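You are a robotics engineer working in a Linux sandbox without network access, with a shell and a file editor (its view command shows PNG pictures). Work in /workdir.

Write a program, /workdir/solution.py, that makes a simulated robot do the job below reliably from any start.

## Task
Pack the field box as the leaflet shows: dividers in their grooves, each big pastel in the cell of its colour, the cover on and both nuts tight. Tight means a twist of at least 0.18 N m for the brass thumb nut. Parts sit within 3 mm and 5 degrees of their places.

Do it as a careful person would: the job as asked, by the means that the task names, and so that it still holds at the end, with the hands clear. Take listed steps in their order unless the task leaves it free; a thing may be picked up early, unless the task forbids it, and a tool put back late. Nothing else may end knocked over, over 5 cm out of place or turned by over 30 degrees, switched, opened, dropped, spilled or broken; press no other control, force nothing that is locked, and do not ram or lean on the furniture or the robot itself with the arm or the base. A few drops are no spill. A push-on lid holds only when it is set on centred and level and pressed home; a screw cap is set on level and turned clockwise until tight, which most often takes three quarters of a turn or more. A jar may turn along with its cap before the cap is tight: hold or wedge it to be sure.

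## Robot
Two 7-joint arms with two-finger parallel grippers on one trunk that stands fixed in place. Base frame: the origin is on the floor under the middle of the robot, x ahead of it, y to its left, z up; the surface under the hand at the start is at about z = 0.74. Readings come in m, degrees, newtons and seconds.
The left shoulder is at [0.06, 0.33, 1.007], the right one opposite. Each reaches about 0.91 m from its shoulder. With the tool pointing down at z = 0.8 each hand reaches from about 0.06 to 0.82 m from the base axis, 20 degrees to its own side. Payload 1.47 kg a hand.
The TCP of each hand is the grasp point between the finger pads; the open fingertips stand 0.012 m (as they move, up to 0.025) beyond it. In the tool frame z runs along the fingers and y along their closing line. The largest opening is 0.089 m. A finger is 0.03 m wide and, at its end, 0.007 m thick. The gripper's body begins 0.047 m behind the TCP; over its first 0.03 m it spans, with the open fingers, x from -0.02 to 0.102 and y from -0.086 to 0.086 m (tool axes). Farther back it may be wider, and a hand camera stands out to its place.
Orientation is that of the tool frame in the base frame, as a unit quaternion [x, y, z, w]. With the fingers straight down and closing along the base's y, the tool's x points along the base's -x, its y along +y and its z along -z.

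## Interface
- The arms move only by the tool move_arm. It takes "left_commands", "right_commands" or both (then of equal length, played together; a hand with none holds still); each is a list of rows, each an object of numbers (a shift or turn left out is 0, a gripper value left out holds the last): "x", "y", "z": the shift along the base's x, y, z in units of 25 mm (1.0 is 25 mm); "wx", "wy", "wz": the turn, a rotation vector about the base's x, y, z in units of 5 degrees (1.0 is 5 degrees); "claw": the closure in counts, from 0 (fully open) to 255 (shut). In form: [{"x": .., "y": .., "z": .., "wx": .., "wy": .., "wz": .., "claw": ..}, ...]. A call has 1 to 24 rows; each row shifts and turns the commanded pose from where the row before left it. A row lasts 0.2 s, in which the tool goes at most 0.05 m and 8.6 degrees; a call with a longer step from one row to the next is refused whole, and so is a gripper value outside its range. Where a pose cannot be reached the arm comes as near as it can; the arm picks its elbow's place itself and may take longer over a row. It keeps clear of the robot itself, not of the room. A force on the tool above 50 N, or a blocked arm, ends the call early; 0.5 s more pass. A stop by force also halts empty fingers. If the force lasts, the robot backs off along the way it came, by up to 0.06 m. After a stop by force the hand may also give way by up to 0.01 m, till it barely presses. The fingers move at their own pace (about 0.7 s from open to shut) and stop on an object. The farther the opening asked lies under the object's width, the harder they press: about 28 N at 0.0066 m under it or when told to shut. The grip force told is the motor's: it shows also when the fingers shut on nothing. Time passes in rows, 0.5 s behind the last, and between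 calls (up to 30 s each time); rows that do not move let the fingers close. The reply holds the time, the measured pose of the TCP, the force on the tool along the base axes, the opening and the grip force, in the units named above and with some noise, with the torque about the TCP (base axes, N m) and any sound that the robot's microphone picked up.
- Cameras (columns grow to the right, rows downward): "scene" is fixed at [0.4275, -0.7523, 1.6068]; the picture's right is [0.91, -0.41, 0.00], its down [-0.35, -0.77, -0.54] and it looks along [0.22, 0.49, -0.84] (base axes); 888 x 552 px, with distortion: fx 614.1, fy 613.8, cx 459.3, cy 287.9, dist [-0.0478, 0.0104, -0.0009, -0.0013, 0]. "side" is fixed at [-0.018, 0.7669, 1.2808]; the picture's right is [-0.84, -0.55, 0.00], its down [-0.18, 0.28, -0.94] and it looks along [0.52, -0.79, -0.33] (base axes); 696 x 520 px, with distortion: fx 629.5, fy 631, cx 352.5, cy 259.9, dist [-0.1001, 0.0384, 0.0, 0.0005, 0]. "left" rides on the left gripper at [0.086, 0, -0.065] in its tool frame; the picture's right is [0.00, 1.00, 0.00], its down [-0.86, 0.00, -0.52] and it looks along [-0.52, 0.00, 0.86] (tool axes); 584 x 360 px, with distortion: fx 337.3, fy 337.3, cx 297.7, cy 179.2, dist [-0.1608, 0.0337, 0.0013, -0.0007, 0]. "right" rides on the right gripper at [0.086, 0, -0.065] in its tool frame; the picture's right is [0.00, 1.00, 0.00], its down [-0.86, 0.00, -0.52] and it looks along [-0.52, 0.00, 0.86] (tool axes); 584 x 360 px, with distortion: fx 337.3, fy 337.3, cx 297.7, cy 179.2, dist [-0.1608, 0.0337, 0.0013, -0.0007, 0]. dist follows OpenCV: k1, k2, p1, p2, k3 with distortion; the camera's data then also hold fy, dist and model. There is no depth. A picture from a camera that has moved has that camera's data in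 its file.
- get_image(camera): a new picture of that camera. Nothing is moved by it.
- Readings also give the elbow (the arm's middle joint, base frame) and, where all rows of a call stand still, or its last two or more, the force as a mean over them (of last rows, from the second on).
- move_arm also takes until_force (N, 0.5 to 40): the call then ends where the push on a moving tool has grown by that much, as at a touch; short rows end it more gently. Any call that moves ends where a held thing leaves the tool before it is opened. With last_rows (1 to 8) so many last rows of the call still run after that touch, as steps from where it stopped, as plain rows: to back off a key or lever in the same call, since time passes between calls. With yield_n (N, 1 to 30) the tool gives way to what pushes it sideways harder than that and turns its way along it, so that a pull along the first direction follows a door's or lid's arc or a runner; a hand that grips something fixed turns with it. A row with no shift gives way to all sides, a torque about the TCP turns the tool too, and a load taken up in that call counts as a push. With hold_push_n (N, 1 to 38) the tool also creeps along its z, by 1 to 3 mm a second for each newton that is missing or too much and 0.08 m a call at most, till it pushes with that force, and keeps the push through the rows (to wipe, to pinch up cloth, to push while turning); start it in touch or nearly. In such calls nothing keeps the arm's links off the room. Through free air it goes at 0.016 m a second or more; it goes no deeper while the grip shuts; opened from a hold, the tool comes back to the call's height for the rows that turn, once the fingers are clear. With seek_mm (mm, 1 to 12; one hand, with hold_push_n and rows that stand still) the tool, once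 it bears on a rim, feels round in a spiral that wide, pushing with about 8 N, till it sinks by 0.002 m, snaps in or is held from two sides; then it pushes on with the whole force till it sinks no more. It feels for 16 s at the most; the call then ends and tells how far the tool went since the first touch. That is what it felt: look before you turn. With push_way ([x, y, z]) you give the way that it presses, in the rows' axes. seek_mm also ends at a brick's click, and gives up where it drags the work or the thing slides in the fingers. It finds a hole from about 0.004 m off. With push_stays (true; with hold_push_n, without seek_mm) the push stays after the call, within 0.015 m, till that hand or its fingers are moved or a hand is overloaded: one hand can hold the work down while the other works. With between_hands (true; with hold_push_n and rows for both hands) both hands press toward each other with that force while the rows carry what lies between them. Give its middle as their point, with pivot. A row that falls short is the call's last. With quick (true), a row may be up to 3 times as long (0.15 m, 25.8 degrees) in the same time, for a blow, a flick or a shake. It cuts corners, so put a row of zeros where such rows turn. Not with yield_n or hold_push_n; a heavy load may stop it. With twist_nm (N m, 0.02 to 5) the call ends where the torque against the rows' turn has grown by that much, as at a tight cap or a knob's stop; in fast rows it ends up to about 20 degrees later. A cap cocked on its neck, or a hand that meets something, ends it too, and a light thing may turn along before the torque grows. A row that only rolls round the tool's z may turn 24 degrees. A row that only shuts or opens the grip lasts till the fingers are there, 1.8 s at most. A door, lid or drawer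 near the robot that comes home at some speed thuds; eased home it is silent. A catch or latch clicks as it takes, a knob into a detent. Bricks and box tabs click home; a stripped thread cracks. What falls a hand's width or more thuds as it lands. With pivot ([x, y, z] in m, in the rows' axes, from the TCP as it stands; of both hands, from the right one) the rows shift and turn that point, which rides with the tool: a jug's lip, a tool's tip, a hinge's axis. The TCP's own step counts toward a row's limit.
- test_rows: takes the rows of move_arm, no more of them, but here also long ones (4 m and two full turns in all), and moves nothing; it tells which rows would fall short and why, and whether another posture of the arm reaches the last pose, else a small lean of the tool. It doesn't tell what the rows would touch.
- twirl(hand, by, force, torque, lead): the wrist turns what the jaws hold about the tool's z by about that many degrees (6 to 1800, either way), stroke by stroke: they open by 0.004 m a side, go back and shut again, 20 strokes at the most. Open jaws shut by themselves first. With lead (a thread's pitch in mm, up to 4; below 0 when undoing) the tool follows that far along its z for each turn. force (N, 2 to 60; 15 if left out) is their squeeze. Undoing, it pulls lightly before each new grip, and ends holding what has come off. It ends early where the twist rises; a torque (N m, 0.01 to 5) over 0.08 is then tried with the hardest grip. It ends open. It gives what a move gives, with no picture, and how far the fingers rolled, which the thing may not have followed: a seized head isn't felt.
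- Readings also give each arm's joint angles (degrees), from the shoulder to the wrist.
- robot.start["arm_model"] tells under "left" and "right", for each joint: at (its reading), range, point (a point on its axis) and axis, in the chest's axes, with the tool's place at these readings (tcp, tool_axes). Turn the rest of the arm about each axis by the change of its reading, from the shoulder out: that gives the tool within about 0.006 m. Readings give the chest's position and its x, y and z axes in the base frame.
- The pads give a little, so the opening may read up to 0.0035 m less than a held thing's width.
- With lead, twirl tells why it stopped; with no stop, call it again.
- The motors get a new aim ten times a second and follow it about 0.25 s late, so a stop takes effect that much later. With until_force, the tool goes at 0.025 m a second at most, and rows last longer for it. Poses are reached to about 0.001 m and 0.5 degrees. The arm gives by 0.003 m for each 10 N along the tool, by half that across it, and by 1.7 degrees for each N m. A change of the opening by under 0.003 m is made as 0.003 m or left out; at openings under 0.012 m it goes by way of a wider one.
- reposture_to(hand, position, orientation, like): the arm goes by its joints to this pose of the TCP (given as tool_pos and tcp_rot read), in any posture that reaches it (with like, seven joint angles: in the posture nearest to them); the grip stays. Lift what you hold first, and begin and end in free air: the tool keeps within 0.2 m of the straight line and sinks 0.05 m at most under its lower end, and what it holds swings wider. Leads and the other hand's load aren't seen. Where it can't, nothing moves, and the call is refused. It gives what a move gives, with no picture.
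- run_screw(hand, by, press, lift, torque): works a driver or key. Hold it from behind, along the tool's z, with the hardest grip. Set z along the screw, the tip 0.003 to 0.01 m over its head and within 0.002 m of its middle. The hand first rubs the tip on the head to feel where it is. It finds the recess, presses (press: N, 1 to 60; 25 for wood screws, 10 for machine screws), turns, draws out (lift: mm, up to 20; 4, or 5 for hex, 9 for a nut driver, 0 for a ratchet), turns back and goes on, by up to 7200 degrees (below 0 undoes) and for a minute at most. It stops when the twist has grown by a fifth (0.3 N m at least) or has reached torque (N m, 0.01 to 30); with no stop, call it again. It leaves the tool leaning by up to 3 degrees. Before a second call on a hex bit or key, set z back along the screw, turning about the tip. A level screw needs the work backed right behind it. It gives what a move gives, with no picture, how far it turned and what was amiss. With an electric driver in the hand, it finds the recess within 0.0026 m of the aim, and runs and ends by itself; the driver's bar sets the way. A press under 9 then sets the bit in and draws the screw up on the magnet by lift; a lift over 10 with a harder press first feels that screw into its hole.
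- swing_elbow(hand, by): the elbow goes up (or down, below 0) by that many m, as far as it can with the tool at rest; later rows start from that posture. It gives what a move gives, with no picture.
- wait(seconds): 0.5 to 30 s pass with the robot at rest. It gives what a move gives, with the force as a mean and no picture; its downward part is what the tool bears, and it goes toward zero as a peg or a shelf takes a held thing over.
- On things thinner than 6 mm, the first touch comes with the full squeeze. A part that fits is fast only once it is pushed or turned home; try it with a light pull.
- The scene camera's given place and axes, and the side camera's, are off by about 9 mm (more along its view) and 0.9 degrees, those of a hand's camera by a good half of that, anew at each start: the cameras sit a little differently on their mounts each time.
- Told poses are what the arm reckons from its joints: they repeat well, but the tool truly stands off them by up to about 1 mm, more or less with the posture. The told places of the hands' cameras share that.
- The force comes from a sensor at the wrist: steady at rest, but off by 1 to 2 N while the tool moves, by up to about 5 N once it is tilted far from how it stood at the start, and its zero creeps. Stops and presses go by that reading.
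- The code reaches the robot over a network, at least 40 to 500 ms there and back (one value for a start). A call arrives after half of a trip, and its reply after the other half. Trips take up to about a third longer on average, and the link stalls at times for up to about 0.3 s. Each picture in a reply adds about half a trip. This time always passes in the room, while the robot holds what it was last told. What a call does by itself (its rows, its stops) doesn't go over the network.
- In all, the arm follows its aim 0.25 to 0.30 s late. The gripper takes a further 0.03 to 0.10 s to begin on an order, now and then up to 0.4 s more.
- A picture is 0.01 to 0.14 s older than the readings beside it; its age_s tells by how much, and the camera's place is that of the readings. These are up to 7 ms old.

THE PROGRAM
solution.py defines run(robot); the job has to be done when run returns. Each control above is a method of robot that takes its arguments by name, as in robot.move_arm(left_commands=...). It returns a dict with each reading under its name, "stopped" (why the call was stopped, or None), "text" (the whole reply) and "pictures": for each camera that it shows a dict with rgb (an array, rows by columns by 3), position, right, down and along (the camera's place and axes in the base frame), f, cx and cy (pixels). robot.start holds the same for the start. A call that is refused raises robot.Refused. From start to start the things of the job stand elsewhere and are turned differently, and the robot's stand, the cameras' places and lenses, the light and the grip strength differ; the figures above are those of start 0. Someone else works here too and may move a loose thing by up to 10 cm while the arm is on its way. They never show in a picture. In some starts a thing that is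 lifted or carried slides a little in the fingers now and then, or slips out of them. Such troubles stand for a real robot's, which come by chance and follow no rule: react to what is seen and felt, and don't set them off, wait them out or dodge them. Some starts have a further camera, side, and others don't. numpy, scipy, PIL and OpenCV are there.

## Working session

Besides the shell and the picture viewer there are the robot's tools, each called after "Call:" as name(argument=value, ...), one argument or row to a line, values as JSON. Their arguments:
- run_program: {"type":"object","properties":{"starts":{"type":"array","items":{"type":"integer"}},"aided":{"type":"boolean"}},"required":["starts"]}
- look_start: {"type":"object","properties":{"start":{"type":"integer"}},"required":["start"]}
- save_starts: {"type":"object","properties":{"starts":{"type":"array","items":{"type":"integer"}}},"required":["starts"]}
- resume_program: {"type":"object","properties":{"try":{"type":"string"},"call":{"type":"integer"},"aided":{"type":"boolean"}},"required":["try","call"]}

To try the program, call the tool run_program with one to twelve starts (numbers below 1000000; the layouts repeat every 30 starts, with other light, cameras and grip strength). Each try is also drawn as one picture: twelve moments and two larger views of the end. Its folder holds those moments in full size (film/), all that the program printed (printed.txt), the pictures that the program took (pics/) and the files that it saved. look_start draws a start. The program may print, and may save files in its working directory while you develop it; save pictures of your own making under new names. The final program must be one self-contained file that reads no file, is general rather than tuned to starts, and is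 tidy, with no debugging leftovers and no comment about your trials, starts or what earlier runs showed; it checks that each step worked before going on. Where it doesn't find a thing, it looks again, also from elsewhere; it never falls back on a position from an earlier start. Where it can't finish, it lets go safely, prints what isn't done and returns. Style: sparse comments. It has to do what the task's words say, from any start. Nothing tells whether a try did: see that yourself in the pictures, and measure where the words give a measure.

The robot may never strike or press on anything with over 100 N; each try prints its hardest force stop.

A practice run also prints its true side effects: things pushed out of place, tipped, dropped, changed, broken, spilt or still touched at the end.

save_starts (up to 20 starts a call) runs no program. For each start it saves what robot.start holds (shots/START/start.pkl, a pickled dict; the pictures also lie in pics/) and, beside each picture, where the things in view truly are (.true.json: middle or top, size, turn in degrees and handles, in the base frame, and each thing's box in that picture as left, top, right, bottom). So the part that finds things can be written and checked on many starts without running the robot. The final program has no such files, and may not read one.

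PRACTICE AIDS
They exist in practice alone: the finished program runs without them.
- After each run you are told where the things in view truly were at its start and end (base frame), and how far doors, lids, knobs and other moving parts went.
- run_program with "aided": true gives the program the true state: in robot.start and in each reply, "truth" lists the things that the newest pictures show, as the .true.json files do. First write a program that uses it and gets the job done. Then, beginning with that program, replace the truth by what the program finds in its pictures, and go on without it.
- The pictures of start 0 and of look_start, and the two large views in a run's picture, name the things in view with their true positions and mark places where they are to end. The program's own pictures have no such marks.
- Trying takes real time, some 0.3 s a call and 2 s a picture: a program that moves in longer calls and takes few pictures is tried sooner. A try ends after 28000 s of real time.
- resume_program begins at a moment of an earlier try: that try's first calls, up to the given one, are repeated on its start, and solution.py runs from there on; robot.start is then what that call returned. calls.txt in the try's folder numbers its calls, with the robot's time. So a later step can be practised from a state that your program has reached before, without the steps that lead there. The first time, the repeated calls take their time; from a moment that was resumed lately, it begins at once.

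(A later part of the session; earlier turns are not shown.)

```bash
cd /workdir && wc -l src/*.py && cat src/a_geo.py src/b_arm.py src/c_shapes.py
```

```text
   84 src/a_geo.py
  129 src/b_arm.py
  139 src/c_shapes.py
  229 src/d_view.py
   61 src/e_site.py
  178 src/f_parts.py
  429 src/g_job.py
 1249 total
"""Packs the field box: dividers, pastels, cover and nuts, with the right hand and its camera."""
import copy
import functools
import itertools
from collections import namedtuple

import cv2
import numpy as np
from scipy.optimize import linear_sum_assignment
from scipy.spatial import ConvexHull
from scipy.spatial.transform import Rotation

MM = 0.001
X, Y, Z = np.eye(3)


class Trouble(Exception):
    """A step did not work."""


# ---------------------------------------------------------------- frames

def frame(place=(0, 0, 0), turn=np.eye(3)):
    T = np.eye(4)
    T[:3, :3], T[:3, 3] = turn, place
    return T


def spin(axis, degrees):
    return Rotation.from_rotvec(np.radians(degrees) * np.asarray(axis, float)).as_matrix()


def twist(v):
    return frame(v[:3], Rotation.from_rotvec(v[3:]).as_matrix())


def untwist(T):
    return np.r_[T[:3, 3], Rotation.from_matrix(T[:3, :3]).as_rotvec()]


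def inverse(T):
    return frame(-T[:3, 3] @ T[:3, :3], T[:3, :3].T)


def apply(T, points):
    return np.asarray(points) @ T[:3, :3].T + T[:3, 3]


def shifted(T, by):
    return frame(T[:3, 3] + by, T[:3, :3])


def turned(T, yaw):
    return T @ frame(turn=spin(Z, yaw))


def apart(A, B):
    return np.linalg.norm(A[:3, 3] - B[:3, 3])


def unit(v):
    return v / np.maximum(np.linalg.norm(v, axis=-1, keepdims=True), 1e-12)


def heading(v):
    return np.degrees(np.arctan2(v[1], v[0]))


def wrapped(degrees, period=360):
    return (degrees + period / 2) % period - period / 2


def angle(a, b):
    return np.degrees(np.arctan2(np.linalg.norm(np.cross(a, b)), np.dot(a, b)))


def bend(a, b):
    """The shortest turn that takes direction a to direction b."""
    return spin(unit(np.cross(a, b)), angle(a, b))


def attitude(yaw, lean=0.0, roll=0.0):
    """Fingers down, camera on the side `yaw`; `lean` swings the fingertips towards that side."""
    return spin(Z, yaw) @ spin(Y, -lean) @ spin(X, roll) @ np.diag([1.0, -1.0, -1.0])


# ---------------------------------------------------------------- the arm

SHOULDER = np.array([0.06, -0.33, 1.007])
WIDTHS = np.array([0, 5.6, 11.6, 22.8, 32.8, 46.7, 68, 88.7]) * MM
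COUNTS = [255, 240, 220, 190, 160, 120, 60, 0]
TIPS = np.array([24.4, 25.2, 25.5, 25.2, 24.9, 23.4, 19.3, 12.4]) * MM
OPEN = WIDTHS[-1]


def tip(width):
    """How far the fingertips stand beyond the TCP."""
    return np.interp(width, WIDTHS, TIPS)


def claw(width):
    return {"claw": float(np.interp(width, WIDTHS, COUNTS))}


def azimuth(point):
    return heading(point - SHOULDER)


def swivel(T):
    """How far the hand is turned from facing away from the shoulder."""
    return wrapped(heading(bend(T[:3, 2], -Z) @ T[:3, 0]) - azimuth(T[:3, 3]))


def lean_and_yaw(T):
    """Splits an attitude so that blending two of them keeps the last joint in its range."""
    return np.r_[Rotation.from_matrix(bend(-Z, T[:3, 2])).as_rotvec(degrees=True), swivel(T) + azimuth(T[:3, 3])]


def reachable(T):
    """Whether the arm gets there with its elbow up and its wrist bent well away from straight."""
    down = T[:3, 2]
    flange = T[:3, 3] - 0.247 * down - SHOULDER
    wrist = flange - 0.076 * unit(flange - flange @ down * down)
    span = np.linalg.norm(wrist)
    if not 0.17 < span < 0.642 or abs(swivel(T)) > 150:
        return False
    forearm = angle(wrist, -Z) - np.degrees(np.arccos((span ** 2 + 0.0346) / (0.702 * span))) - 12
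    return np.degrees(np.arctan2(down @ unit(wrist * (1, 1, 0)), -down[2])) < forearm - 15


class Arm:
    def __init__(self, robot):
        self.robot = robot
        self.holding = None
        self.note(robot.start)

    def note(self, reply):
        self.reply = reply
        self.T = frame(reply["right_tool_pos"], Rotation.from_quat(reply["right_tcp_rot"]).as_matrix())
        self.width = reply["right_gripper_width"]
        return reply.get("stopped")

    def run(self, plan, **options):
        """Plays the rows that `plan` gives for the present pose; tells whether a touch ended them."""
        for _ in range(8):
            rows = plan()
            stopped = self.note(self.robot.move_arm(right_commands=rows[:24], **options))
            lost = "left the tool" in (stopped or "")
            if self.holding and self.width < self.holding / 2:
                self.holding = None
                raise Trouble("it left the fingers")
            if stopped and not lost and options:
                return True
            if stopped and (self.holding or not lost):
                raise Trouble(stopped)
            if not stopped and len(rows) <= 24:
                return False
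        raise Trouble("the arm does not get there")

    def rows(self, T, width, step):
        shift = T[:3, 3] - self.T[:3, 3]
        a, b = lean_and_yaw(self.T), lean_and_yaw(T)
        n = int(np.ceil(max(np.linalg.norm(shift) / step, np.linalg.norm(b - a) / 8, 1)))
        turns = [spin(v[:3], 1) @ attitude(v[3]) for v in np.linspace(a, b, n + 1)]
        rows = []
        for before, after in zip(turns, turns[1:]):
            turn = Rotation.from_matrix(after @ before.T).as_rotvec(degrees=True)
            rows.append(dict(zip(("x", "y", "z", "wx", "wy", "wz"), map(float, np.r_[shift / n / 0.025, turn / 5]))))
        if width is not None:
            rows[0].update(claw(width))
        return rows + [{"x": 0.0}] * (step > 5 * MM)

    def move(self, T, width=None, step=30 * MM, **options):
        return self.run(lambda: self.rows(T, width, step), **options)

    def steer(self, T, points, tolerance):
        """Brings these points of the tool's frame over where T has them; joints that stick make it take a few tries."""
        for _ in range(10):
            if np.abs(apply(self.T, points) - apply(T, points))[:, :2].max() < tolerance:
                return
            self.move(self.T @ twist(0.6 * untwist(inverse(self.T) @ T)), step=3 * MM)

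    def lower(self, height, force, step=MM):
        """Feels straight down to that height."""
        return self.feel(shifted(self.T, (height - self.T[2, 3]) * Z), force, step)

    def feel(self, T, force=2.5, step=MM):
        return self.move(T, step=step, until_force=force)

    def weigh(self):
        """The upward force on the resting hand."""
        self.note(self.robot.wait(seconds=0.5))
        return self.reply["right_ft_force"][2]

    def rise(self, by, step=10 * MM):
        self.move(shifted(self.T, by * Z), step=step)

    def grip(self, width):
        self.holding = None
        self.run(lambda: [claw(width)])

    def park_left(self):
        away = (np.array([0.35, 0.4, 1.0]) - self.reply["left_tool_pos"]) / 0.025 / 16
        self.note(self.robot.move_arm(left_commands=[dict(zip("xyz", map(float, away)))] * 16))

    def contorted(self):
        joints = self.reply["right_joint angles"]
        return abs(joints[2]) > 50 or abs(joints[4]) > 90 or joints[5] < 5

    def unfold(self):
        """Brings the arm into its elbow-up posture, high over the table."""
        self.note(self.robot.reposture_to(hand="right", position=[0.58, -0.25, 0.98], orientation=[1, 0, 0, 0],
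                                          like=[9, 12, 0, 100, 0, 65, 9]))


# ---------------------------------------------------------------- shapes (sizes in mm)

def block(x, y, z):
    return np.array([x, y, z], float).T * MM


def slab(x, y, z):
    return block((-x, x), (-y, y), z)


def grid_on(bounds, counts):
    return bounds[0] + np.array(list(np.ndindex(*counts))) / (np.array(counts) - 1) * (bounds[1] - bounds[0])


def ring(radius, z, n):
    t = np.arange(n) * 2 * np.pi / n
    return np.c_[radius * np.cos(t), radius * np.sin(t), np.full(n, z)]


def closed(points):
    return [*points, points[0]]


def oblong(x, y, z):
    return closed([(x, y, z), (-x, y, z), (-x, -y, z), (x, -y, z)])


def twice(lines):
    return [np.array(line) * (s, s, 1) for line in lines for s in (1, -1)]


def hidden(eye, points, blocks):
    """Which points have one of the blocks between themselves and the eye."""
    if not len(blocks):
        return np.zeros(len(points), bool)
    t = (np.asarray(blocks)[:, :, None] - points) / (unit(eye - points) + 1e-9)
    enter, leave = t.min(1).max(2), t.max(1).min(2)
    return ((leave - np.maximum(enter, 0) > 0.3 * MM) & (enter < np.linalg.norm(eye - points, axis=1))).any(0)


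class Shape:
    """Short pieces of edge: sharp lines, rims with a known outside, and the hulls of rounded bodies."""

    def __init__(self, lines=(), blocks=(), rounds=(), rims=(), spacing=4.0):
        self.blocks = [b + np.array([[0.05], [-0.05]]) * MM for b in blocks]
        none = np.zeros(3)
        edges = [(a, b, none, none) for line in lines for a, b in zip(line, line[1:])]
        edges += [(a, b, outside, none) for a, b, outside in rims]
        for points in rounds:
            hull = ConvexHull(points)
            for i, j in np.ndindex(len(hull.simplices), 3):
                k = hull.neighbors[i, j]
                one, other = hull.equations[[i, k], :3]
                if i < k and one @ other < 0.9999:
                    edges.append((*points[np.delete(hull.simplices[i], j)], one, other))
        pieces = []
        for a, b, one, other in np.array(edges, float):
            n = max(1, round(np.linalg.norm(b - a) / spacing))
            pieces += [((a + (b - a) * (i + 0.5) / n) * MM, (b - a) / n / 2 * MM, one, other) for i in range(n)]
        self.points, self.halves, self.one, self.other = np.array(pieces).transpose(1, 0, 2)

    def seen_from(self, eye):
        """The middles and half lengths of the visible pieces, and which way is out on an outline."""
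        one, other = (np.sum((eye - self.points) * n, 1) for n in (self.one, self.other))
        keep = np.flatnonzero(one * other <= 0)
        keep = keep[~hidden(eye, self.points[keep], self.blocks)]
        return self.points[keep], self.halves[keep], (self.one + self.other)[keep]


def hand_blocks(width, margin=0.0):
    """The fingers in the tool frame."""
    y, z = width / 2 / MM, tip(width) / MM
    half = [block((-15, 15), (y, y + 7), (z - 40, z)), block((-8, 8), (y, y + 14), (z - 45, z - 9.5)),
            block((-18, 18), (y, y + 30), (-47, z - 41))]
    return [b + [[-margin], [margin]] for b in half + [np.sort(b * (1, -1, 1), 0) for b in half]]


def finger_shape():
    """The outline of the open fingers as the hand camera sees it."""
    rims = [((11, 44.8, 11.9), (-11, 44.8, 11.9), Z), ((-15.35, 44.8, 6), (-15.35, 44.8, -14.5), -X),
            ((15, 52, 10), (15, 52, -2), Y), ((15, 47.5, 11.2), (15, 50, 11.2), Z), ((8, 58.2, -3), (8, 58.2, -20), Y)]
    return Shape(rims=[np.array(rim) * (1, s, 1) for rim in rims for s in (1, -1)], spacing=1.5)


def box_shape():
    """The origin is the middle of the rim; y runs from stud to stud."""
    notch = ((0, -2.45), (3.5, -2.45), (3.5, 2.45), (0, 2.45))
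    side = [(70.1, -86.1, 0), *[(70.1 + d, y + s, 0) for y in (-44, 0, 44) for d, s in notch], (70.1, 86.1, 0),
            *[(-s, 86.1 + d, 0) for d, s in notch], (-70.1, 86.1, 0)]
    corners = [[(79, y, 0), (79, y, -33)] for y in (110, -110)]
    studs = [np.r_[ring(3, 0, 16), ring(3, 19, 16)] + (0, y, 0) for y in (100, -100)]
    return Shape(twice([side, *corners]) + [oblong(79, 110, 0)], [slab(79, 110, (-33, 0))], studs)


def divider_shapes(half, notches, rim, stand):
    """The divider, its ends and notches alone, and the divider between the battens of its stand.

    The origin is the middle of the top edge; x runs along it. The notches are cut into the edge at height `rim`.
    """
    back = -25 - rim
    stops = [-half, *[x + s for x in notches for s in (-2.5, 2.5)], half]
    teeth = list(zip(stops[::2], stops[1::2]))
    blocks = [slab(half, 2, sorted((back, -12.5)))] + [block(t, (-2, 2), sorted((rim, -12.5))) for t in teeth]
    edges = [[(a, y, z), (b, y, z)] for a, b, z in [(*t, rim) for t in teeth] + [(-half, half, back)] for y in (2, -2)]
    marks = [closed([(x, 2, rim), (x, -2, rim), (x, -2, z), (x, 2, z)]) for x in stops for z in [back if abs(x) == half else -12.5]]
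    battens = [[(-stand, y, -17), (stand, y, -17)] for y in (10.5, -10.5)]
    return (Shape(edges + marks, blocks), Shape(marks, blocks, spacing=1.4),
            Shape(edges + marks + battens, blocks + [slab(stand, 10.5, (-26, -17))]))


def cover_shape():
    """The origin is the middle of the plate's top; y runs from hole to hole."""
    holes = [closed(ring(3.9, 0, 16) + (0, y, 0)) for y in (99.8, -99.8)]
    handle = np.array(oblong(7.4, 39.4, 0) + oblong(7.4, 39.4, 25), float)
    return Shape([oblong(78.7, 110, 0), *holes], [slab(7, 39, (0, 24))], [handle])


def pastel_shape():
    """x runs along it."""
    rings = [ring(r, s * x, 24) for r, x in ((11.2, 26.5), (8.2, 29.7)) for s in (1, -1)]
    return Shape(rounds=[np.concatenate(rings)[:, [2, 0, 1]]], spacing=3)


def nut_shape():
    """The origin is its middle; z points from the boss to the top face."""
    drums = ((12.8, (-3.5, 7.5)), (7.9, (-7.5, -3.5)))
    lines = [closed(ring(r, z, n)) for r, z, n in ((3.1, 7.5, 12), (3.1, -7.5, 12), (12.8, 7.5, 24), (7.9, -7.5, 16))]
    blocks = [slab(x * r, y * r, z) for r, z in drums for x, y in ((0.92, 0.38), (0.7, 0.7), (0.38, 0.92))]
    return Shape(lines, blocks, [np.r_[ring(r, z[0], 24), ring(r, z[1], 24)] for r, z in drums], spacing=3)


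def stud_shape():
    """The part that stands out of the cover."""
    return Shape(rounds=[np.r_[ring(3, 4, 16), ring(3, 19, 16)]], spacing=2)


FINGERS, BOX, STUD = finger_shape(), box_shape(), stud_shape()
```

```bash
cd /workdir && cat src/d_view.py src/e_site.py
```

```text
# ---------------------------------------------------------------- pictures and edge fitting

MOUNT = frame((0.08625, 0, -0.06381), np.array([[0, -0.85592, -0.51711], [1, 0, 0], [0, -0.51711, 0.85592]]))


# Each stuff's red-green and yellow-blue tint, with the grey board taken as white.
PAINTS = {"green": (-0.69, 0.57), "teal": (-0.91, -0.47), "blue": (-0.28, -1.16), "purple": (0.49, -0.53),
          "yellow": (0.25, 1.04), "orange": (0.92, 1.05), "red": (1.54, 0.79), "brown": (0.51, 0.50)}
TINTS = {**PAINTS, "brass": (0.35, 0.80), "wood": (0.28, 0.43), "dark wood": (0.32, 0.31), "grey": (0.0, 0.0),
         "cloth": (-0.24, -0.47)}
TABLE_TINT = 0.46


def tint_of(rgb):
    r, g, b = np.moveaxis(rgb / (rgb.mean(-1, keepdims=True) + 0.015), -1, 0)
    return np.stack([r - g, (r + g) / 2 - b], -1)


def sample(image, uv):
    uv = np.asarray(uv, np.float32)
    flat = uv.reshape(len(uv), -1, 2)
    values = cv2.remap(image, flat, None, cv2.INTER_LINEAR, borderMode=cv2.BORDER_REPLICATE)
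    return values.reshape(uv.shape[:-1] + image.shape[2:])


class View:
    """A picture of the hand camera with the pose it was taken from."""

    def __init__(self, picture, width, mount=MOUNT, light=(128.0, 1.0)):
        self.rgb = picture["rgb"].astype(np.float32)
        self.image = cv2.GaussianBlur(self.rgb, (0, 0), 0.7)
        axes = Rotation.from_matrix(np.c_[picture["right"], picture["down"], picture["along"]]).as_matrix()
        self.tool = frame(picture["position"], axes) @ inverse(MOUNT)
        self.focal = np.array([picture["f"], picture.get("fy", picture["f"])])
        self.centre = np.array([picture["cx"], picture["cy"]])
        self.dist = np.array(picture.get("dist", np.zeros(5)), float)
        self.width, self.mount, self.light = width, mount, light
        self.masks = {}

    @property
    def camera(self):
        return self.tool @ self.mount

    def pixels(self, points):
        """Where points in the camera's frame show."""
        x, y = np.clip(np.moveaxis(points[..., :2] / np.maximum(points[..., 2:], MM), -1, 0), -2, 2)
        k1, k2, p1, p2, k3 = self.dist
        r = x * x + y * y
        g = 1 + r * (k1 + r * (k2 + r * k3))
        bent = [x * g + 2 * p1 * x * y + p2 * (r + 2 * x * x), y * g + p1 * (r + 2 * y * y) + 2 * p2 * x * y]
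        return np.stack(bent, -1) * self.focal + self.centre

    def project(self, points):
        return self.pixels(apply(inverse(self.camera), points))

    def inside(self, uv, margin=2):
        return ((uv > margin) & (uv < np.array(self.rgb.shape[1::-1]) - 1 - margin)).all(-1)

    def shows(self, points, covers=(), margin=1.5 * MM):
        """Which points are in the picture, behind neither the fingers nor the covers (pose, blocks)."""
        ok = self.inside(self.project(points), 4)
        for T, blocks in [(self.tool, hand_blocks(self.width, margin)), *covers]:
            ok &= ~hidden(apply(inverse(T), self.camera[:3, 3]), apply(inverse(T), points), blocks)
        return ok

    def clear(self):
        """Where the picture shows the room and not the hand."""
        mask = np.zeros(self.rgb.shape[:2], np.float32)
        mask[1:-1, 1:-1] = 1
        for bounds in hand_blocks(self.width, 1.5 * MM):
            corners = self.project(apply(self.tool, grid_on(bounds, (2, 2, 9))))
            cv2.fillConvexPoly(mask, cv2.convexHull(np.int32(corners)), 0)
        return mask

    def colours(self, points):
        return sample(self.image, self.project(points))[self.shows(points)]

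    def like(self, *stuffs, ignore=()):
        """For each pixel, from 0 to 1, how much nearer its tint is to these stuffs' than to any other's."""
        white, gain = self.light
        tint = gain * tint_of(cv2.GaussianBlur(self.rgb, (0, 0), 1.1) / white)
        far = {name: np.hypot(tint[..., 0] - u, tint[..., 1] - v) for name, (u, v) in TINTS.items() if name not in ignore}
        own = np.min([far.pop(stuff) for stuff in stuffs], 0)
        other = np.min(list(far.values()), 0)
        return np.clip((other / (own + other) - 0.25) * 2, 0, 1).astype(np.float32)

    def scan(self, image, centre, radius, size, yaws, count=1, border=8 * MM):
        """The best level poses for an oblong that is bright in the image, with its contrast to its border."""
        pitch = max(1.5 * MM, radius / 160)
        ticks = np.arange(-radius, radius, pitch)
        grid = centre + ticks[:, None, None] * X + ticks[:, None] * Y
        uv = self.project(grid)
        valid = sample(self.clear(), uv)
        plan = sample(image, uv) * valid
        reach = int((np.hypot(*size) / 2 + 1.5 * border) / pitch)
        u, v = np.mgrid[-reach:reach + 1, -reach:reach + 1] * pitch
        scores = []
        for yaw in np.radians(yaws):
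            out = np.maximum(np.abs(u * np.cos(yaw) + v * np.sin(yaw)) - size[0] / 2,
                             np.abs(v * np.cos(yaw) - u * np.sin(yaw)) - size[1] / 2)
            means = []
            for part in (out <= 0, (out > 2 * MM) & (out < 2 * MM + border)):
                kernel = (part / part.sum()).astype(np.float32)
                total, seen = (cv2.filter2D(p, -1, kernel, borderType=cv2.BORDER_CONSTANT) for p in (plan, valid))
                means.append((total / np.maximum(seen, 0.05), seen))
            (inner, seen), (outer, _) = means
            scores.append((inner - outer) * np.clip(seen * 2.5 - 1.25, 0, 1))
        best, turn = np.max(scores, 0), np.argmax(scores, 0)
        found = []
        for _ in range(count):
            at = np.unravel_index(best.argmax(), best.shape)
            found.append((float(best[at]), frame(grid[at], spin(Z, yaws[turn[at]]))))
            best[np.linalg.norm(grid - grid[at], axis=2) < max(min(size), 20 * MM)] = -1
        return found

    def edges(self, shape, T, reach, covers=(), image=None, margin=1.5 * MM):
        """Seeks each visible piece of edge within `reach` pixels.

        Returns the pieces, how their pixel offsets change as they move, the offsets and their weights.
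        With a one-channel image only steps that fall outwards across the outline count.
        """
        to_camera = inverse(self.camera) @ T
        points, halves, outward = shape.seen_from(inverse(to_camera)[:3, 3])
        ok = self.shows(apply(T, points), covers, margin)
        points, halves, outward = points[ok], halves[ok], outward[ok]
        if not len(points):
            return points, points, np.zeros(0), np.zeros(0)
        uv = self.pixels(apply(to_camera, points))
        slope = np.stack([self.pixels(apply(to_camera, points + 1e-5 * d)) - uv for d in np.eye(3)], 2) / 1e-5
        along = np.einsum("nij,nj->ni", slope, halves)
        normal = unit(along[:, ::-1] * (1, -1))
        normal[np.einsum("ni,nij,nj->n", normal, slope, outward) < 0] *= -1
        steps = np.arange(-reach - 1, reach + 1.1, 0.5)
        grid = (uv[:, None, None] + steps[:, None, None] * normal[:, None, None]
                + np.linspace(-0.7, 0.7, 5)[:, None] * along[:, None, None])
        profile = sample(self.image if image is None else image, grid).mean(2)
        change = profile[:, :-2] - profile[:, 2:]
        if image is None:
            change = np.linalg.norm(change, axis=2)
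            strength = change / (profile[:, 1:-1].mean(2) * 0.08 + 2)
        else:
            strength = change / 0.06
        left, mid, right = change[:, :-2], change[:, 1:-1], change[:, 2:]
        merit = ((mid > left) & (mid >= right)) * strength[:, 1:-1] * np.exp(-(steps[2:-2] / reach) ** 2)
        at = np.arange(len(uv)), merit.argmax(1)
        offset = steps[2:-2][at[1]] + 0.25 * (right[at] - left[at]) / np.maximum(2 * mid[at] - left[at] - right[at], 1e-6)
        weight = np.clip(strength[:, 1:-1][at] - 0.4, 0, 1) * (merit[at] > 0)
        length = np.minimum(np.linalg.norm(along, axis=1) / 2, 1)
        return points, np.einsum("ni,nij->nj", normal, slope), np.where(weight > 0, offset, 99), weight * length


def motion_rows(points, slopes):
    return np.c_[slopes, np.cross(points, slopes)]


def solve(rows, offsets, weights, drift, spread, scale):
    """A robust step that closes the offsets, held back by a prior of the given spread."""
    step = np.zeros(len(spread))
    for _ in range(4):
        w = weights / (1 + ((offsets - rows @ step) / scale) ** 2) ** 2 / scale ** 2
        step = np.linalg.solve(rows.T * w @ rows + np.diag(spread ** -2.0), rows.T * w @ offsets - drift / spread ** 2)
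    return step


def spread(mm, degrees):
    return np.r_[np.broadcast_to(mm, 3) * MM, np.radians(np.broadcast_to(degrees, 3))]


def fit(views, shape, guess, prior, reaches=(8, 5, 3, 2.5, 2.5), images=None, **options):
    """Refines a pose on the edges in the views; returns it and the share of edges that agree.

    With masks as images the outline may be wider or narrower all round.
    """
    T, images = guess, images or [None] * len(views)
    for reach in reaches:
        found = [view.edges(shape, T, reach, image=image, **options) for view, image in zip(views, images)]
        points, slopes, offsets, weights = map(np.concatenate, zip(*found))
        if len(points) < 8:
            return T, 0.0
        masked = np.repeat([image is not None for image in images], [len(f[0]) for f in found])
        rows = np.c_[motion_rows(points, slopes), masked]
        step = solve(rows, offsets, weights, np.r_[untwist(inverse(guess) @ T), 0], np.r_[prior, 1], reach * 0.35)
        T = T @ twist(step[:6])
    return T, float(np.mean(np.exp(-(offsets - rows @ step) ** 2 / 2) * (weights > 0)))


def best(fits):
    return max(fits, key=lambda f: f[1])


def mount_rows(view, T, points, slopes):
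    to_camera = inverse(view.camera) @ T
    return -motion_rows(apply(to_camera, points), slopes @ to_camera[:3, :3].T)


def mount_from_fingers(views):
    """A first estimate of how the camera sits on the hand, from where the open fingers show."""
    brightest = np.max([v.image.mean(2) for v in views], 0)
    dark = cv2.GaussianBlur((brightest < 0.5 * np.median(brightest)).astype(np.float32), (0, 0), 1.5)
    view = copy.copy(views[0])
    for reach in (60, 40, 25, 12, 6, 4):
        points, slopes, offsets, weights = view.edges(FINGERS, view.tool, reach, image=dark, margin=-2 * MM)
        rows = mount_rows(view, view.tool, points, slopes)
        drift = untwist(inverse(MOUNT) @ view.mount)
        view.mount = view.mount @ twist(solve(rows, offsets, weights, drift, spread(10, 0.05), reach * 0.5))
    return view.mount


def calibrate(views, T):
    """Fits the camera's mount and the box together, on views from all round and on the open fingers."""
    guess, mount = T, views[0].mount
    prior = np.r_[spread(30, (0.01, 0.01, 10)), spread(15, 2)]
    fingers = copy.copy(views[0])
    fingers.image = np.median([v.image for v in views], 0).astype(np.float32)
    for reach in (10, 8, 6, 4, 3, 2.5, 2.5):
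        points, slopes, offset, weight = fingers.edges(FINGERS, fingers.tool, reach, margin=-2 * MM)
        found = [(np.c_[np.zeros((len(points), 6)), mount_rows(fingers, fingers.tool, points, slopes)], offset, 4 * weight)]
        for view in views:
            points, slopes, offset, weight = view.edges(BOX, T, reach, margin=reach * MM)
            found.append((np.c_[motion_rows(points, slopes), mount_rows(view, T, points, slopes)], offset, weight))
        rows, offsets, weights = map(np.concatenate, zip(*found))
        drift = np.r_[untwist(inverse(guess) @ T), untwist(inverse(MOUNT) @ mount)]
        step = solve(rows, offsets, weights, drift, prior, reach * 0.35)
        T, mount = T @ twist(step[:6]), mount @ twist(step[6:])
        for view in (*views, fingers):
            view.mount = mount
    return mount, T, float(np.mean(np.abs(offsets) < 1.5))


# ---------------------------------------------------------------- the work place

TABLE, BOARD, FLOOR = -44 * MM, -33 * MM, -25 * MM
CELLS = [np.array([x, y, 0]) * MM for x in (36, -36) for y in (66, 22, -22, -66)]
WALLS = [block(x, (-110, 110), (-33, 0)) for x in ((-79, -70), (70, 79))]
WALLS += [block((-79, 79), y, (-33, 0)) for y in ((-110, -86), (86, 110))]
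PACKING_BOARD = block((-218, 102), (-380, 380), (-44, -33))
GRID = [slab(2, 86, (-25, 0))] + [block((-70, 70), (y - 2, y + 2), (-25, 0)) for y in (-44, 0, 44)]
BATTENS, CRADLES = slab(88, 119, (-33, -24)), block((-85, 59), (-357, -154), (-33, -29.5))
STUDS = [block((-3, 3), (y - 3, y + 3), (0, 19)) for y in (100, -100)]


def within(T, bounds, point, margin=0.0):
    xy = apply(inverse(T), point)[:2]
    return (xy > bounds[0, :2] - margin).all() and (xy < bounds[1, :2] + margin).all()


@functools.lru_cache(None)
def hand_points(width):
    body = [block((-20, 38), (-86, 86), (-150, -47)), block((38, 104), (-25, 25), (-90, -47))]
    counts = [(7, 2, 2), (4, 4, 2), (7, 6, 2)] * 2 + [(4, 9, 2), (5, 3, 2)]
    return np.concatenate([grid_on(bounds, n) for bounds, n in zip(hand_blocks(width) + body, counts)])


class Relief:
    """How high things stand on the table, from blocks given with their poses."""

    def __init__(self, box, solids):
        self.box, self.boxes = box, []
        for T, bounds in solids:
            flat = spin(Z, heading(T[:3, 1]))
            corners = apply(T, grid_on(bounds, (2, 2, 2))) @ flat
            self.boxes.append((flat, corners.min(0), corners.max(0)))

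    def heights(self, points, margin=0.0):
        beyond = apply(inverse(self.box), points)[:, 0] - PACKING_BOARD[1, 0] - 5 * MM
        leaflet = 1.9 * np.maximum(beyond, 0)
        heights = self.box[2, 3] + TABLE + leaflet
        for flat, low, high in self.boxes:
            xy = points @ flat[:, :2]
            over = ((xy > low[:2] - margin) & (xy < high[:2] + margin)).all(1)
            heights[over] = np.maximum(heights[over], high[2])
        return heights

    def room(self, T, *widths):
        """How far the hand could sink from this pose before it meets something."""
        points = apply(T, np.concatenate([hand_points(width) for width in widths]))
        return np.min(points[:, 2] - self.heights(points, 1.5 * MM))


def outlook(point, distance, yaw, lean, aside=0.0):
    """A reachable pose from which the hand camera sees the point."""
    across = unit(np.cross(point - SHOULDER, Z))
    for extra in sorted(range(-20, 45, 4), key=abs):
        turn = spin(across, extra) @ attitude(yaw, lean)
        T = frame(point - turn @ (MOUNT[:3, 3] + distance * MOUNT[:3, 2] + aside * Y), turn)
        if reachable(T):
            return T
    raise Trouble("it is out of reach")
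```

```bash
cd /workdir && cat src/f_parts.py
```

```text
# ---------------------------------------------------------------- the parts

# A way to hold a part: the tool's pose in its frame, and whether it can go to its place like that.
Hold = namedtuple("Hold", "cost tool width opening final")


def hold(cost, tips, turn, width, opening, final=True):
    return Hold(cost, frame(np.multiply(tips, MM) - turn[:, 2] * tip(width * MM), turn), width * MM, opening * MM, final)


def upright(T, axis=0):
    """The same pose with the turn about one of its axes undone: x for a rod, z for a disc."""
    if axis == 0:
        y = unit(np.cross(Z, T[:3, 0]))
        return frame(T[:3, 3], np.c_[T[:3, 0], y, np.cross(T[:3, 0], y)])
    return frame(T[:3, 3], spin(Z, heading(T[:3, 2])) @ spin(Y, angle(T[:3, 2], Z)))


class Part:
    """`target` is its place in the box's frame. From above it shows as an oblong of `size`, `rise` over the board."""
    yaws, flips, by_colour, least = np.arange(0, 180, 10), (0, 180), False, 0.45

    def __init__(self, name, target):
        self.name, self.target = name, target
        self.pose, self.done = None, False

    def solids(self):
        return [(self.pose, bounds) for bounds in self.bulk]

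    def grasps(self):
        return [(turned(self.pose, flip), way) for flip in self.flips for way in self.holds]

    def masks(self, views):
        for view in views:
            if self.name not in view.masks:
                view.masks[self.name] = self.mask(view)
        return [view.masks[self.name] for view in views]

    def follow(self, views, T, prior, reaches, **options):
        images = [None] * len(views) + (self.masks(views) if self.by_colour else [])
        return fit((views * 2)[:len(images)], self.shape, T, prior, reaches, images, **options)

    def in_hand(self, view, T):
        return self.follow([view], T, self.play, (14, 9, 6, 4, 3, 2.5))

    def at(self, views, T, **options):
        """Measures it at its place."""
        return self.follow(views, T, self.room, (9, 6, 4, 3, 2.5), **options)

    def levelling(self, T):
        return bend(T[:3, 0], unit(T[:3, 0] * (1, 1, 0)))


class Divider(Part):
    """`rest` is where, in the box's frame, the hand can stand it on the box's top."""
    rise, yaws, least = 10 * MM, np.arange(0, 180, 4), 0.55
    room, slack = spread((3, 3, 4), (2, 3, 2)), spread((2, 1.5, 1.5), (4, 1, 2))

    def __init__(self, name, target, rest, half, notches, rim, stand):
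        super().__init__(name, target)
        self.shape, self.marks, self.standing = divider_shapes(half, notches, rim, stand)
        self.size, self.bulk = ((half + stand) * MM, 20 * MM), [slab(half, 2, (-25, 0))]
        self.guides = block((-half, half), (0, 0), (-25, -25))
        self.stand, self.home, self.rest = slab(stand, 10.5, (-25, -17)), None, np.multiply(rest, MM)
        self.holds = [hold(i + lean / 10 + (opening < 20), (shift, 0, -14), attitude(0, lean), 4, opening)
                      for i, shift in enumerate((22, 28, 34)) for lean in (0, 4, 8) for opening in (20, 13)]

    def solids(self):
        return super().solids() + [(self.home, self.stand)] * (self.home is not None)

    def mask(self, view):
        return view.like("wood", "dark wood", "brown")

    def slide(self, views, T, reach, **options):
        """Seeks its ends and notches along its length."""
        guesses = [T @ frame(x * MM * X) for x in sorted(range(-reach, reach + 1, 3), key=abs)]
        return best(fit(views, self.marks, guess, spread((3, 0.001, 0.001), 0.001), (5, 3, 2), **options) for guess in guesses)

    def measure(self, views, T, ground):
        T, _ = fit(views, self.standing, shifted(T, 15 * MM * Z), spread((0.01, 6, 0.5), (0.01, 0.01, 3)), (12, 8, 5, 3))
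        T, ends = self.slide(views, T, 33, covers=[(T, [self.stand])])
        T, edges = fit(views, self.standing, T, spread((0.01, 2, 1), (0.01, 0.01, 1)), (4, 3, 2.5))
        return self.slide(views, T, 0, covers=[(T, [self.stand])])[0], edges * min(1, 0.3 + ends)

    def in_hand(self, view, T):
        T, _ = fit([view], self.shape, T, spread((0.01, 0.5, 0.01), (0.2, 0.01, 0.5)), (6, 4, 2.5))
        return self.slide([view], T, 12)


class Pastel(Part):
    shape, size, rise, bulk = pastel_shape(), (56 * MM, 20 * MM), 9.5 * MM, [slab(30, 11.2, (-10, 11))]
    play, room = spread((5, 0.5, 0.01), (0.01, 0.01, 1)), spread((4, 3, 0.5), (0.01, 0.01, 6))
    slack, by_colour = spread((2.2, 2, 5), (999, 999, 3.5)), True
    pinches = [hold(0, (0, 0, 7), attitude(0, lean), 17, 25) for lean in (0, 6, 12, 18, 26)]

    def __init__(self, colour, target):
        super().__init__(colour + " pastel", target)
        self.colour, self.holds = colour, []
        for lean, roll, (depth, opening) in itertools.product(
                (0, 6, 12, 18, 26, -8, -16), (0, 8, -8, 16, -16, 24, -24), itertools.product((2.5, 1), (34, 28))):
            cost = abs(lean) / 40 + abs(roll) / 10 + (2.5 - depth) * 0.4 + (opening < 34) * 0.7
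            turn = spin(X, roll) @ attitude(0, lean)
            self.holds += [hold(cost + abs(shift) / 12 + 4 * bool(roll), shift * X + depth * turn[:, 2], turn, 22.5, opening, not roll)
                           for shift in (0, 7, -7, 14, -14)]
            if abs(roll) < 10:
                turn = attitude(90, lean, roll)
                self.holds += [hold(cost + 8, shift * Y + depth * turn[:, 2], turn, 60, opening + 38, False) for shift in (0, 5, -5, 9, -9)]

    def mask(self, view):
        return view.like(self.colour, ignore=["brass"])

    def measure(self, views, T, ground):
        T, _ = fit(views, self.shape, T, spread(10, (0.01, 15, 10)), (20, 14, 9, 6), self.masks(views))
        T, _ = self.follow(views, upright(T), spread(5, (0.01, 15, 5)), (5, 4, 3))
        ends = apply(T, (-27 * MM * X, 27 * MM * X))
        rest = ground(ends) + self.rise
        ends[:, 2] = np.where(ends[:, 2] < rest + 2 * MM, rest, ends[:, 2])
        T = upright(frame(ends.mean(0), bend(X, ends[1] - ends[0])))
        return self.follow(views, T, spread((3, 3, 0.01), (0.01, 0.01, 3)), (4, 3, 2.5))

    def at(self, views, T, **options):
        return best(self.follow(views, T @ frame(y * MM * Y), self.room, (9, 6, 4, 3, 2.5), **options) for y in (0, -4, 4, -8, 8))


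class Cover(Part):
    shape, size, rise = cover_shape(), (18 * MM, 80 * MM), 24 * MM
    guides = block((0, 0), (-100, 100), (-4, -4))
    bulk, yaws = [slab(79, 110, (-4, 0)), slab(7.5, 40, (0, 25))], np.arange(0, 180, 6)
    play, room, slack = spread((3, 1, 1.5), (1, 3, 1)), spread(5, 3), spread((2.5, 2.5, 1.5), (0.8, 1.2, 2))
    holds = [hold(abs(lean - 22) / 10, (0, 0, 15) + 8 * attitude(0, lean)[:, 2], attitude(0, lean), 79, 89) for lean in range(10, 47, 6)]

    def mask(self, view):
        bright = np.clip(view.image.mean(2) / np.mean(view.light[0]) * 4 - 1.8, 0, 1)
        return 1 - view.like("wood") * bright.astype(np.float32)

    def measure(self, views, T, ground):
        guesses = [T @ frame((x * MM, y * MM, -20 * MM)) for x, y in ((0, 0), (6, 0), (-6, 0), (0, 6), (0, -6))]
        fits = [self.follow(views, guess, spread((10, 10, 1), (0.5, 0.5, 5)), (16, 10, 6, 4)) for guess in guesses]
        return self.follow(views, best(fits)[0], spread(3, 2), (4, 3, 2.5))


class Nut(Part):
    shape, size, rise, bulk = nut_shape(), (20 * MM, 20 * MM), 6 * MM, [slab(12.8, 12.8, (-7.5, 7.5))]
    yaws, flips = [0], range(0, 360, 15)
    play, room, slack = spread((2, 0.5, 0.01), 0.01), spread(4, (4, 4, 0.01)), spread((2.5, 2.5, 1.5), (5, 5, 999))
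    holds = [hold(abs(shift) / 3 + 4 * bool(shift) + (4.5 - depth) + (opening < 38), (shift, 0, -depth), attitude(0), 25, opening, not shift)
             for shift in (0, 4, -4, 8, -8) for depth in (4.5, 3, 1.5) for opening in (38, 31)]
    righting = [hold(max(lean - 55, -30 - lean, 0) / 5 + abs(lean) / 50 + abs(shift) / 4 + (6 - depth) / 2 + (opening < 38),
                     2 * Z + attitude(0, lean) @ (shift, 0, depth), attitude(0, lean), 25, opening, False)
                for lean in range(-175, 180, 7) for shift in (0, 4, -4, 8, -8) for depth in (6, 3) for opening in (38, 31)]

    def grasps(self):
        if angle(self.pose[:3, 2], Z) < 1:
            return super().grasps()
        return [(turned(self.pose, flip), way) for flip in (0, 180) for way in self.righting]

    def mask(self, view):
        white = view.rgb / view.light[0]
        glare = np.clip((view.rgb[..., :2].min(2) - 215) / 20, 0, 1) * np.clip((tint_of(white)[..., 1] - 0.04) / 0.08, 0, 1)
        return np.maximum(view.like("brass", ignore=["yellow"]), glare).astype(np.float32)

    def measure(self, views, T, ground):
        masks = self.masks(views)
        turns = [np.eye(3), spin(X, 180)] + [spin(Z, a) @ spin(Y, t) for t in (35, 85, 135) for a in range(0, 360, 45)]
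        fits = []
        for turn in turns:
            rough, _ = fit(views, self.shape, frame(T[:3, 3], turn), spread(8, (25, 25, 0.01)), (16, 10, 6), masks)
            fits.append(self.follow(views, rough, spread(3, (15, 15, 0.01)), (4, 3, 2.5)))
        fits.sort(key=lambda f: -f[1])
        T, agreement = best(self.follow(views, T, spread(3, (15, 15, 0.01)), (5, 3, 2.5)) for T, _ in fits[:4])
        if angle(T[:3, 2], Z) < 10:
            return self.follow(views, frame(T[:3, 3]), spread(2, 0.0001), (4, 3, 2.5))
        return upright(T, 2), agreement

    def levelling(self, T):
        return bend(T[:3, 2], Z)
```

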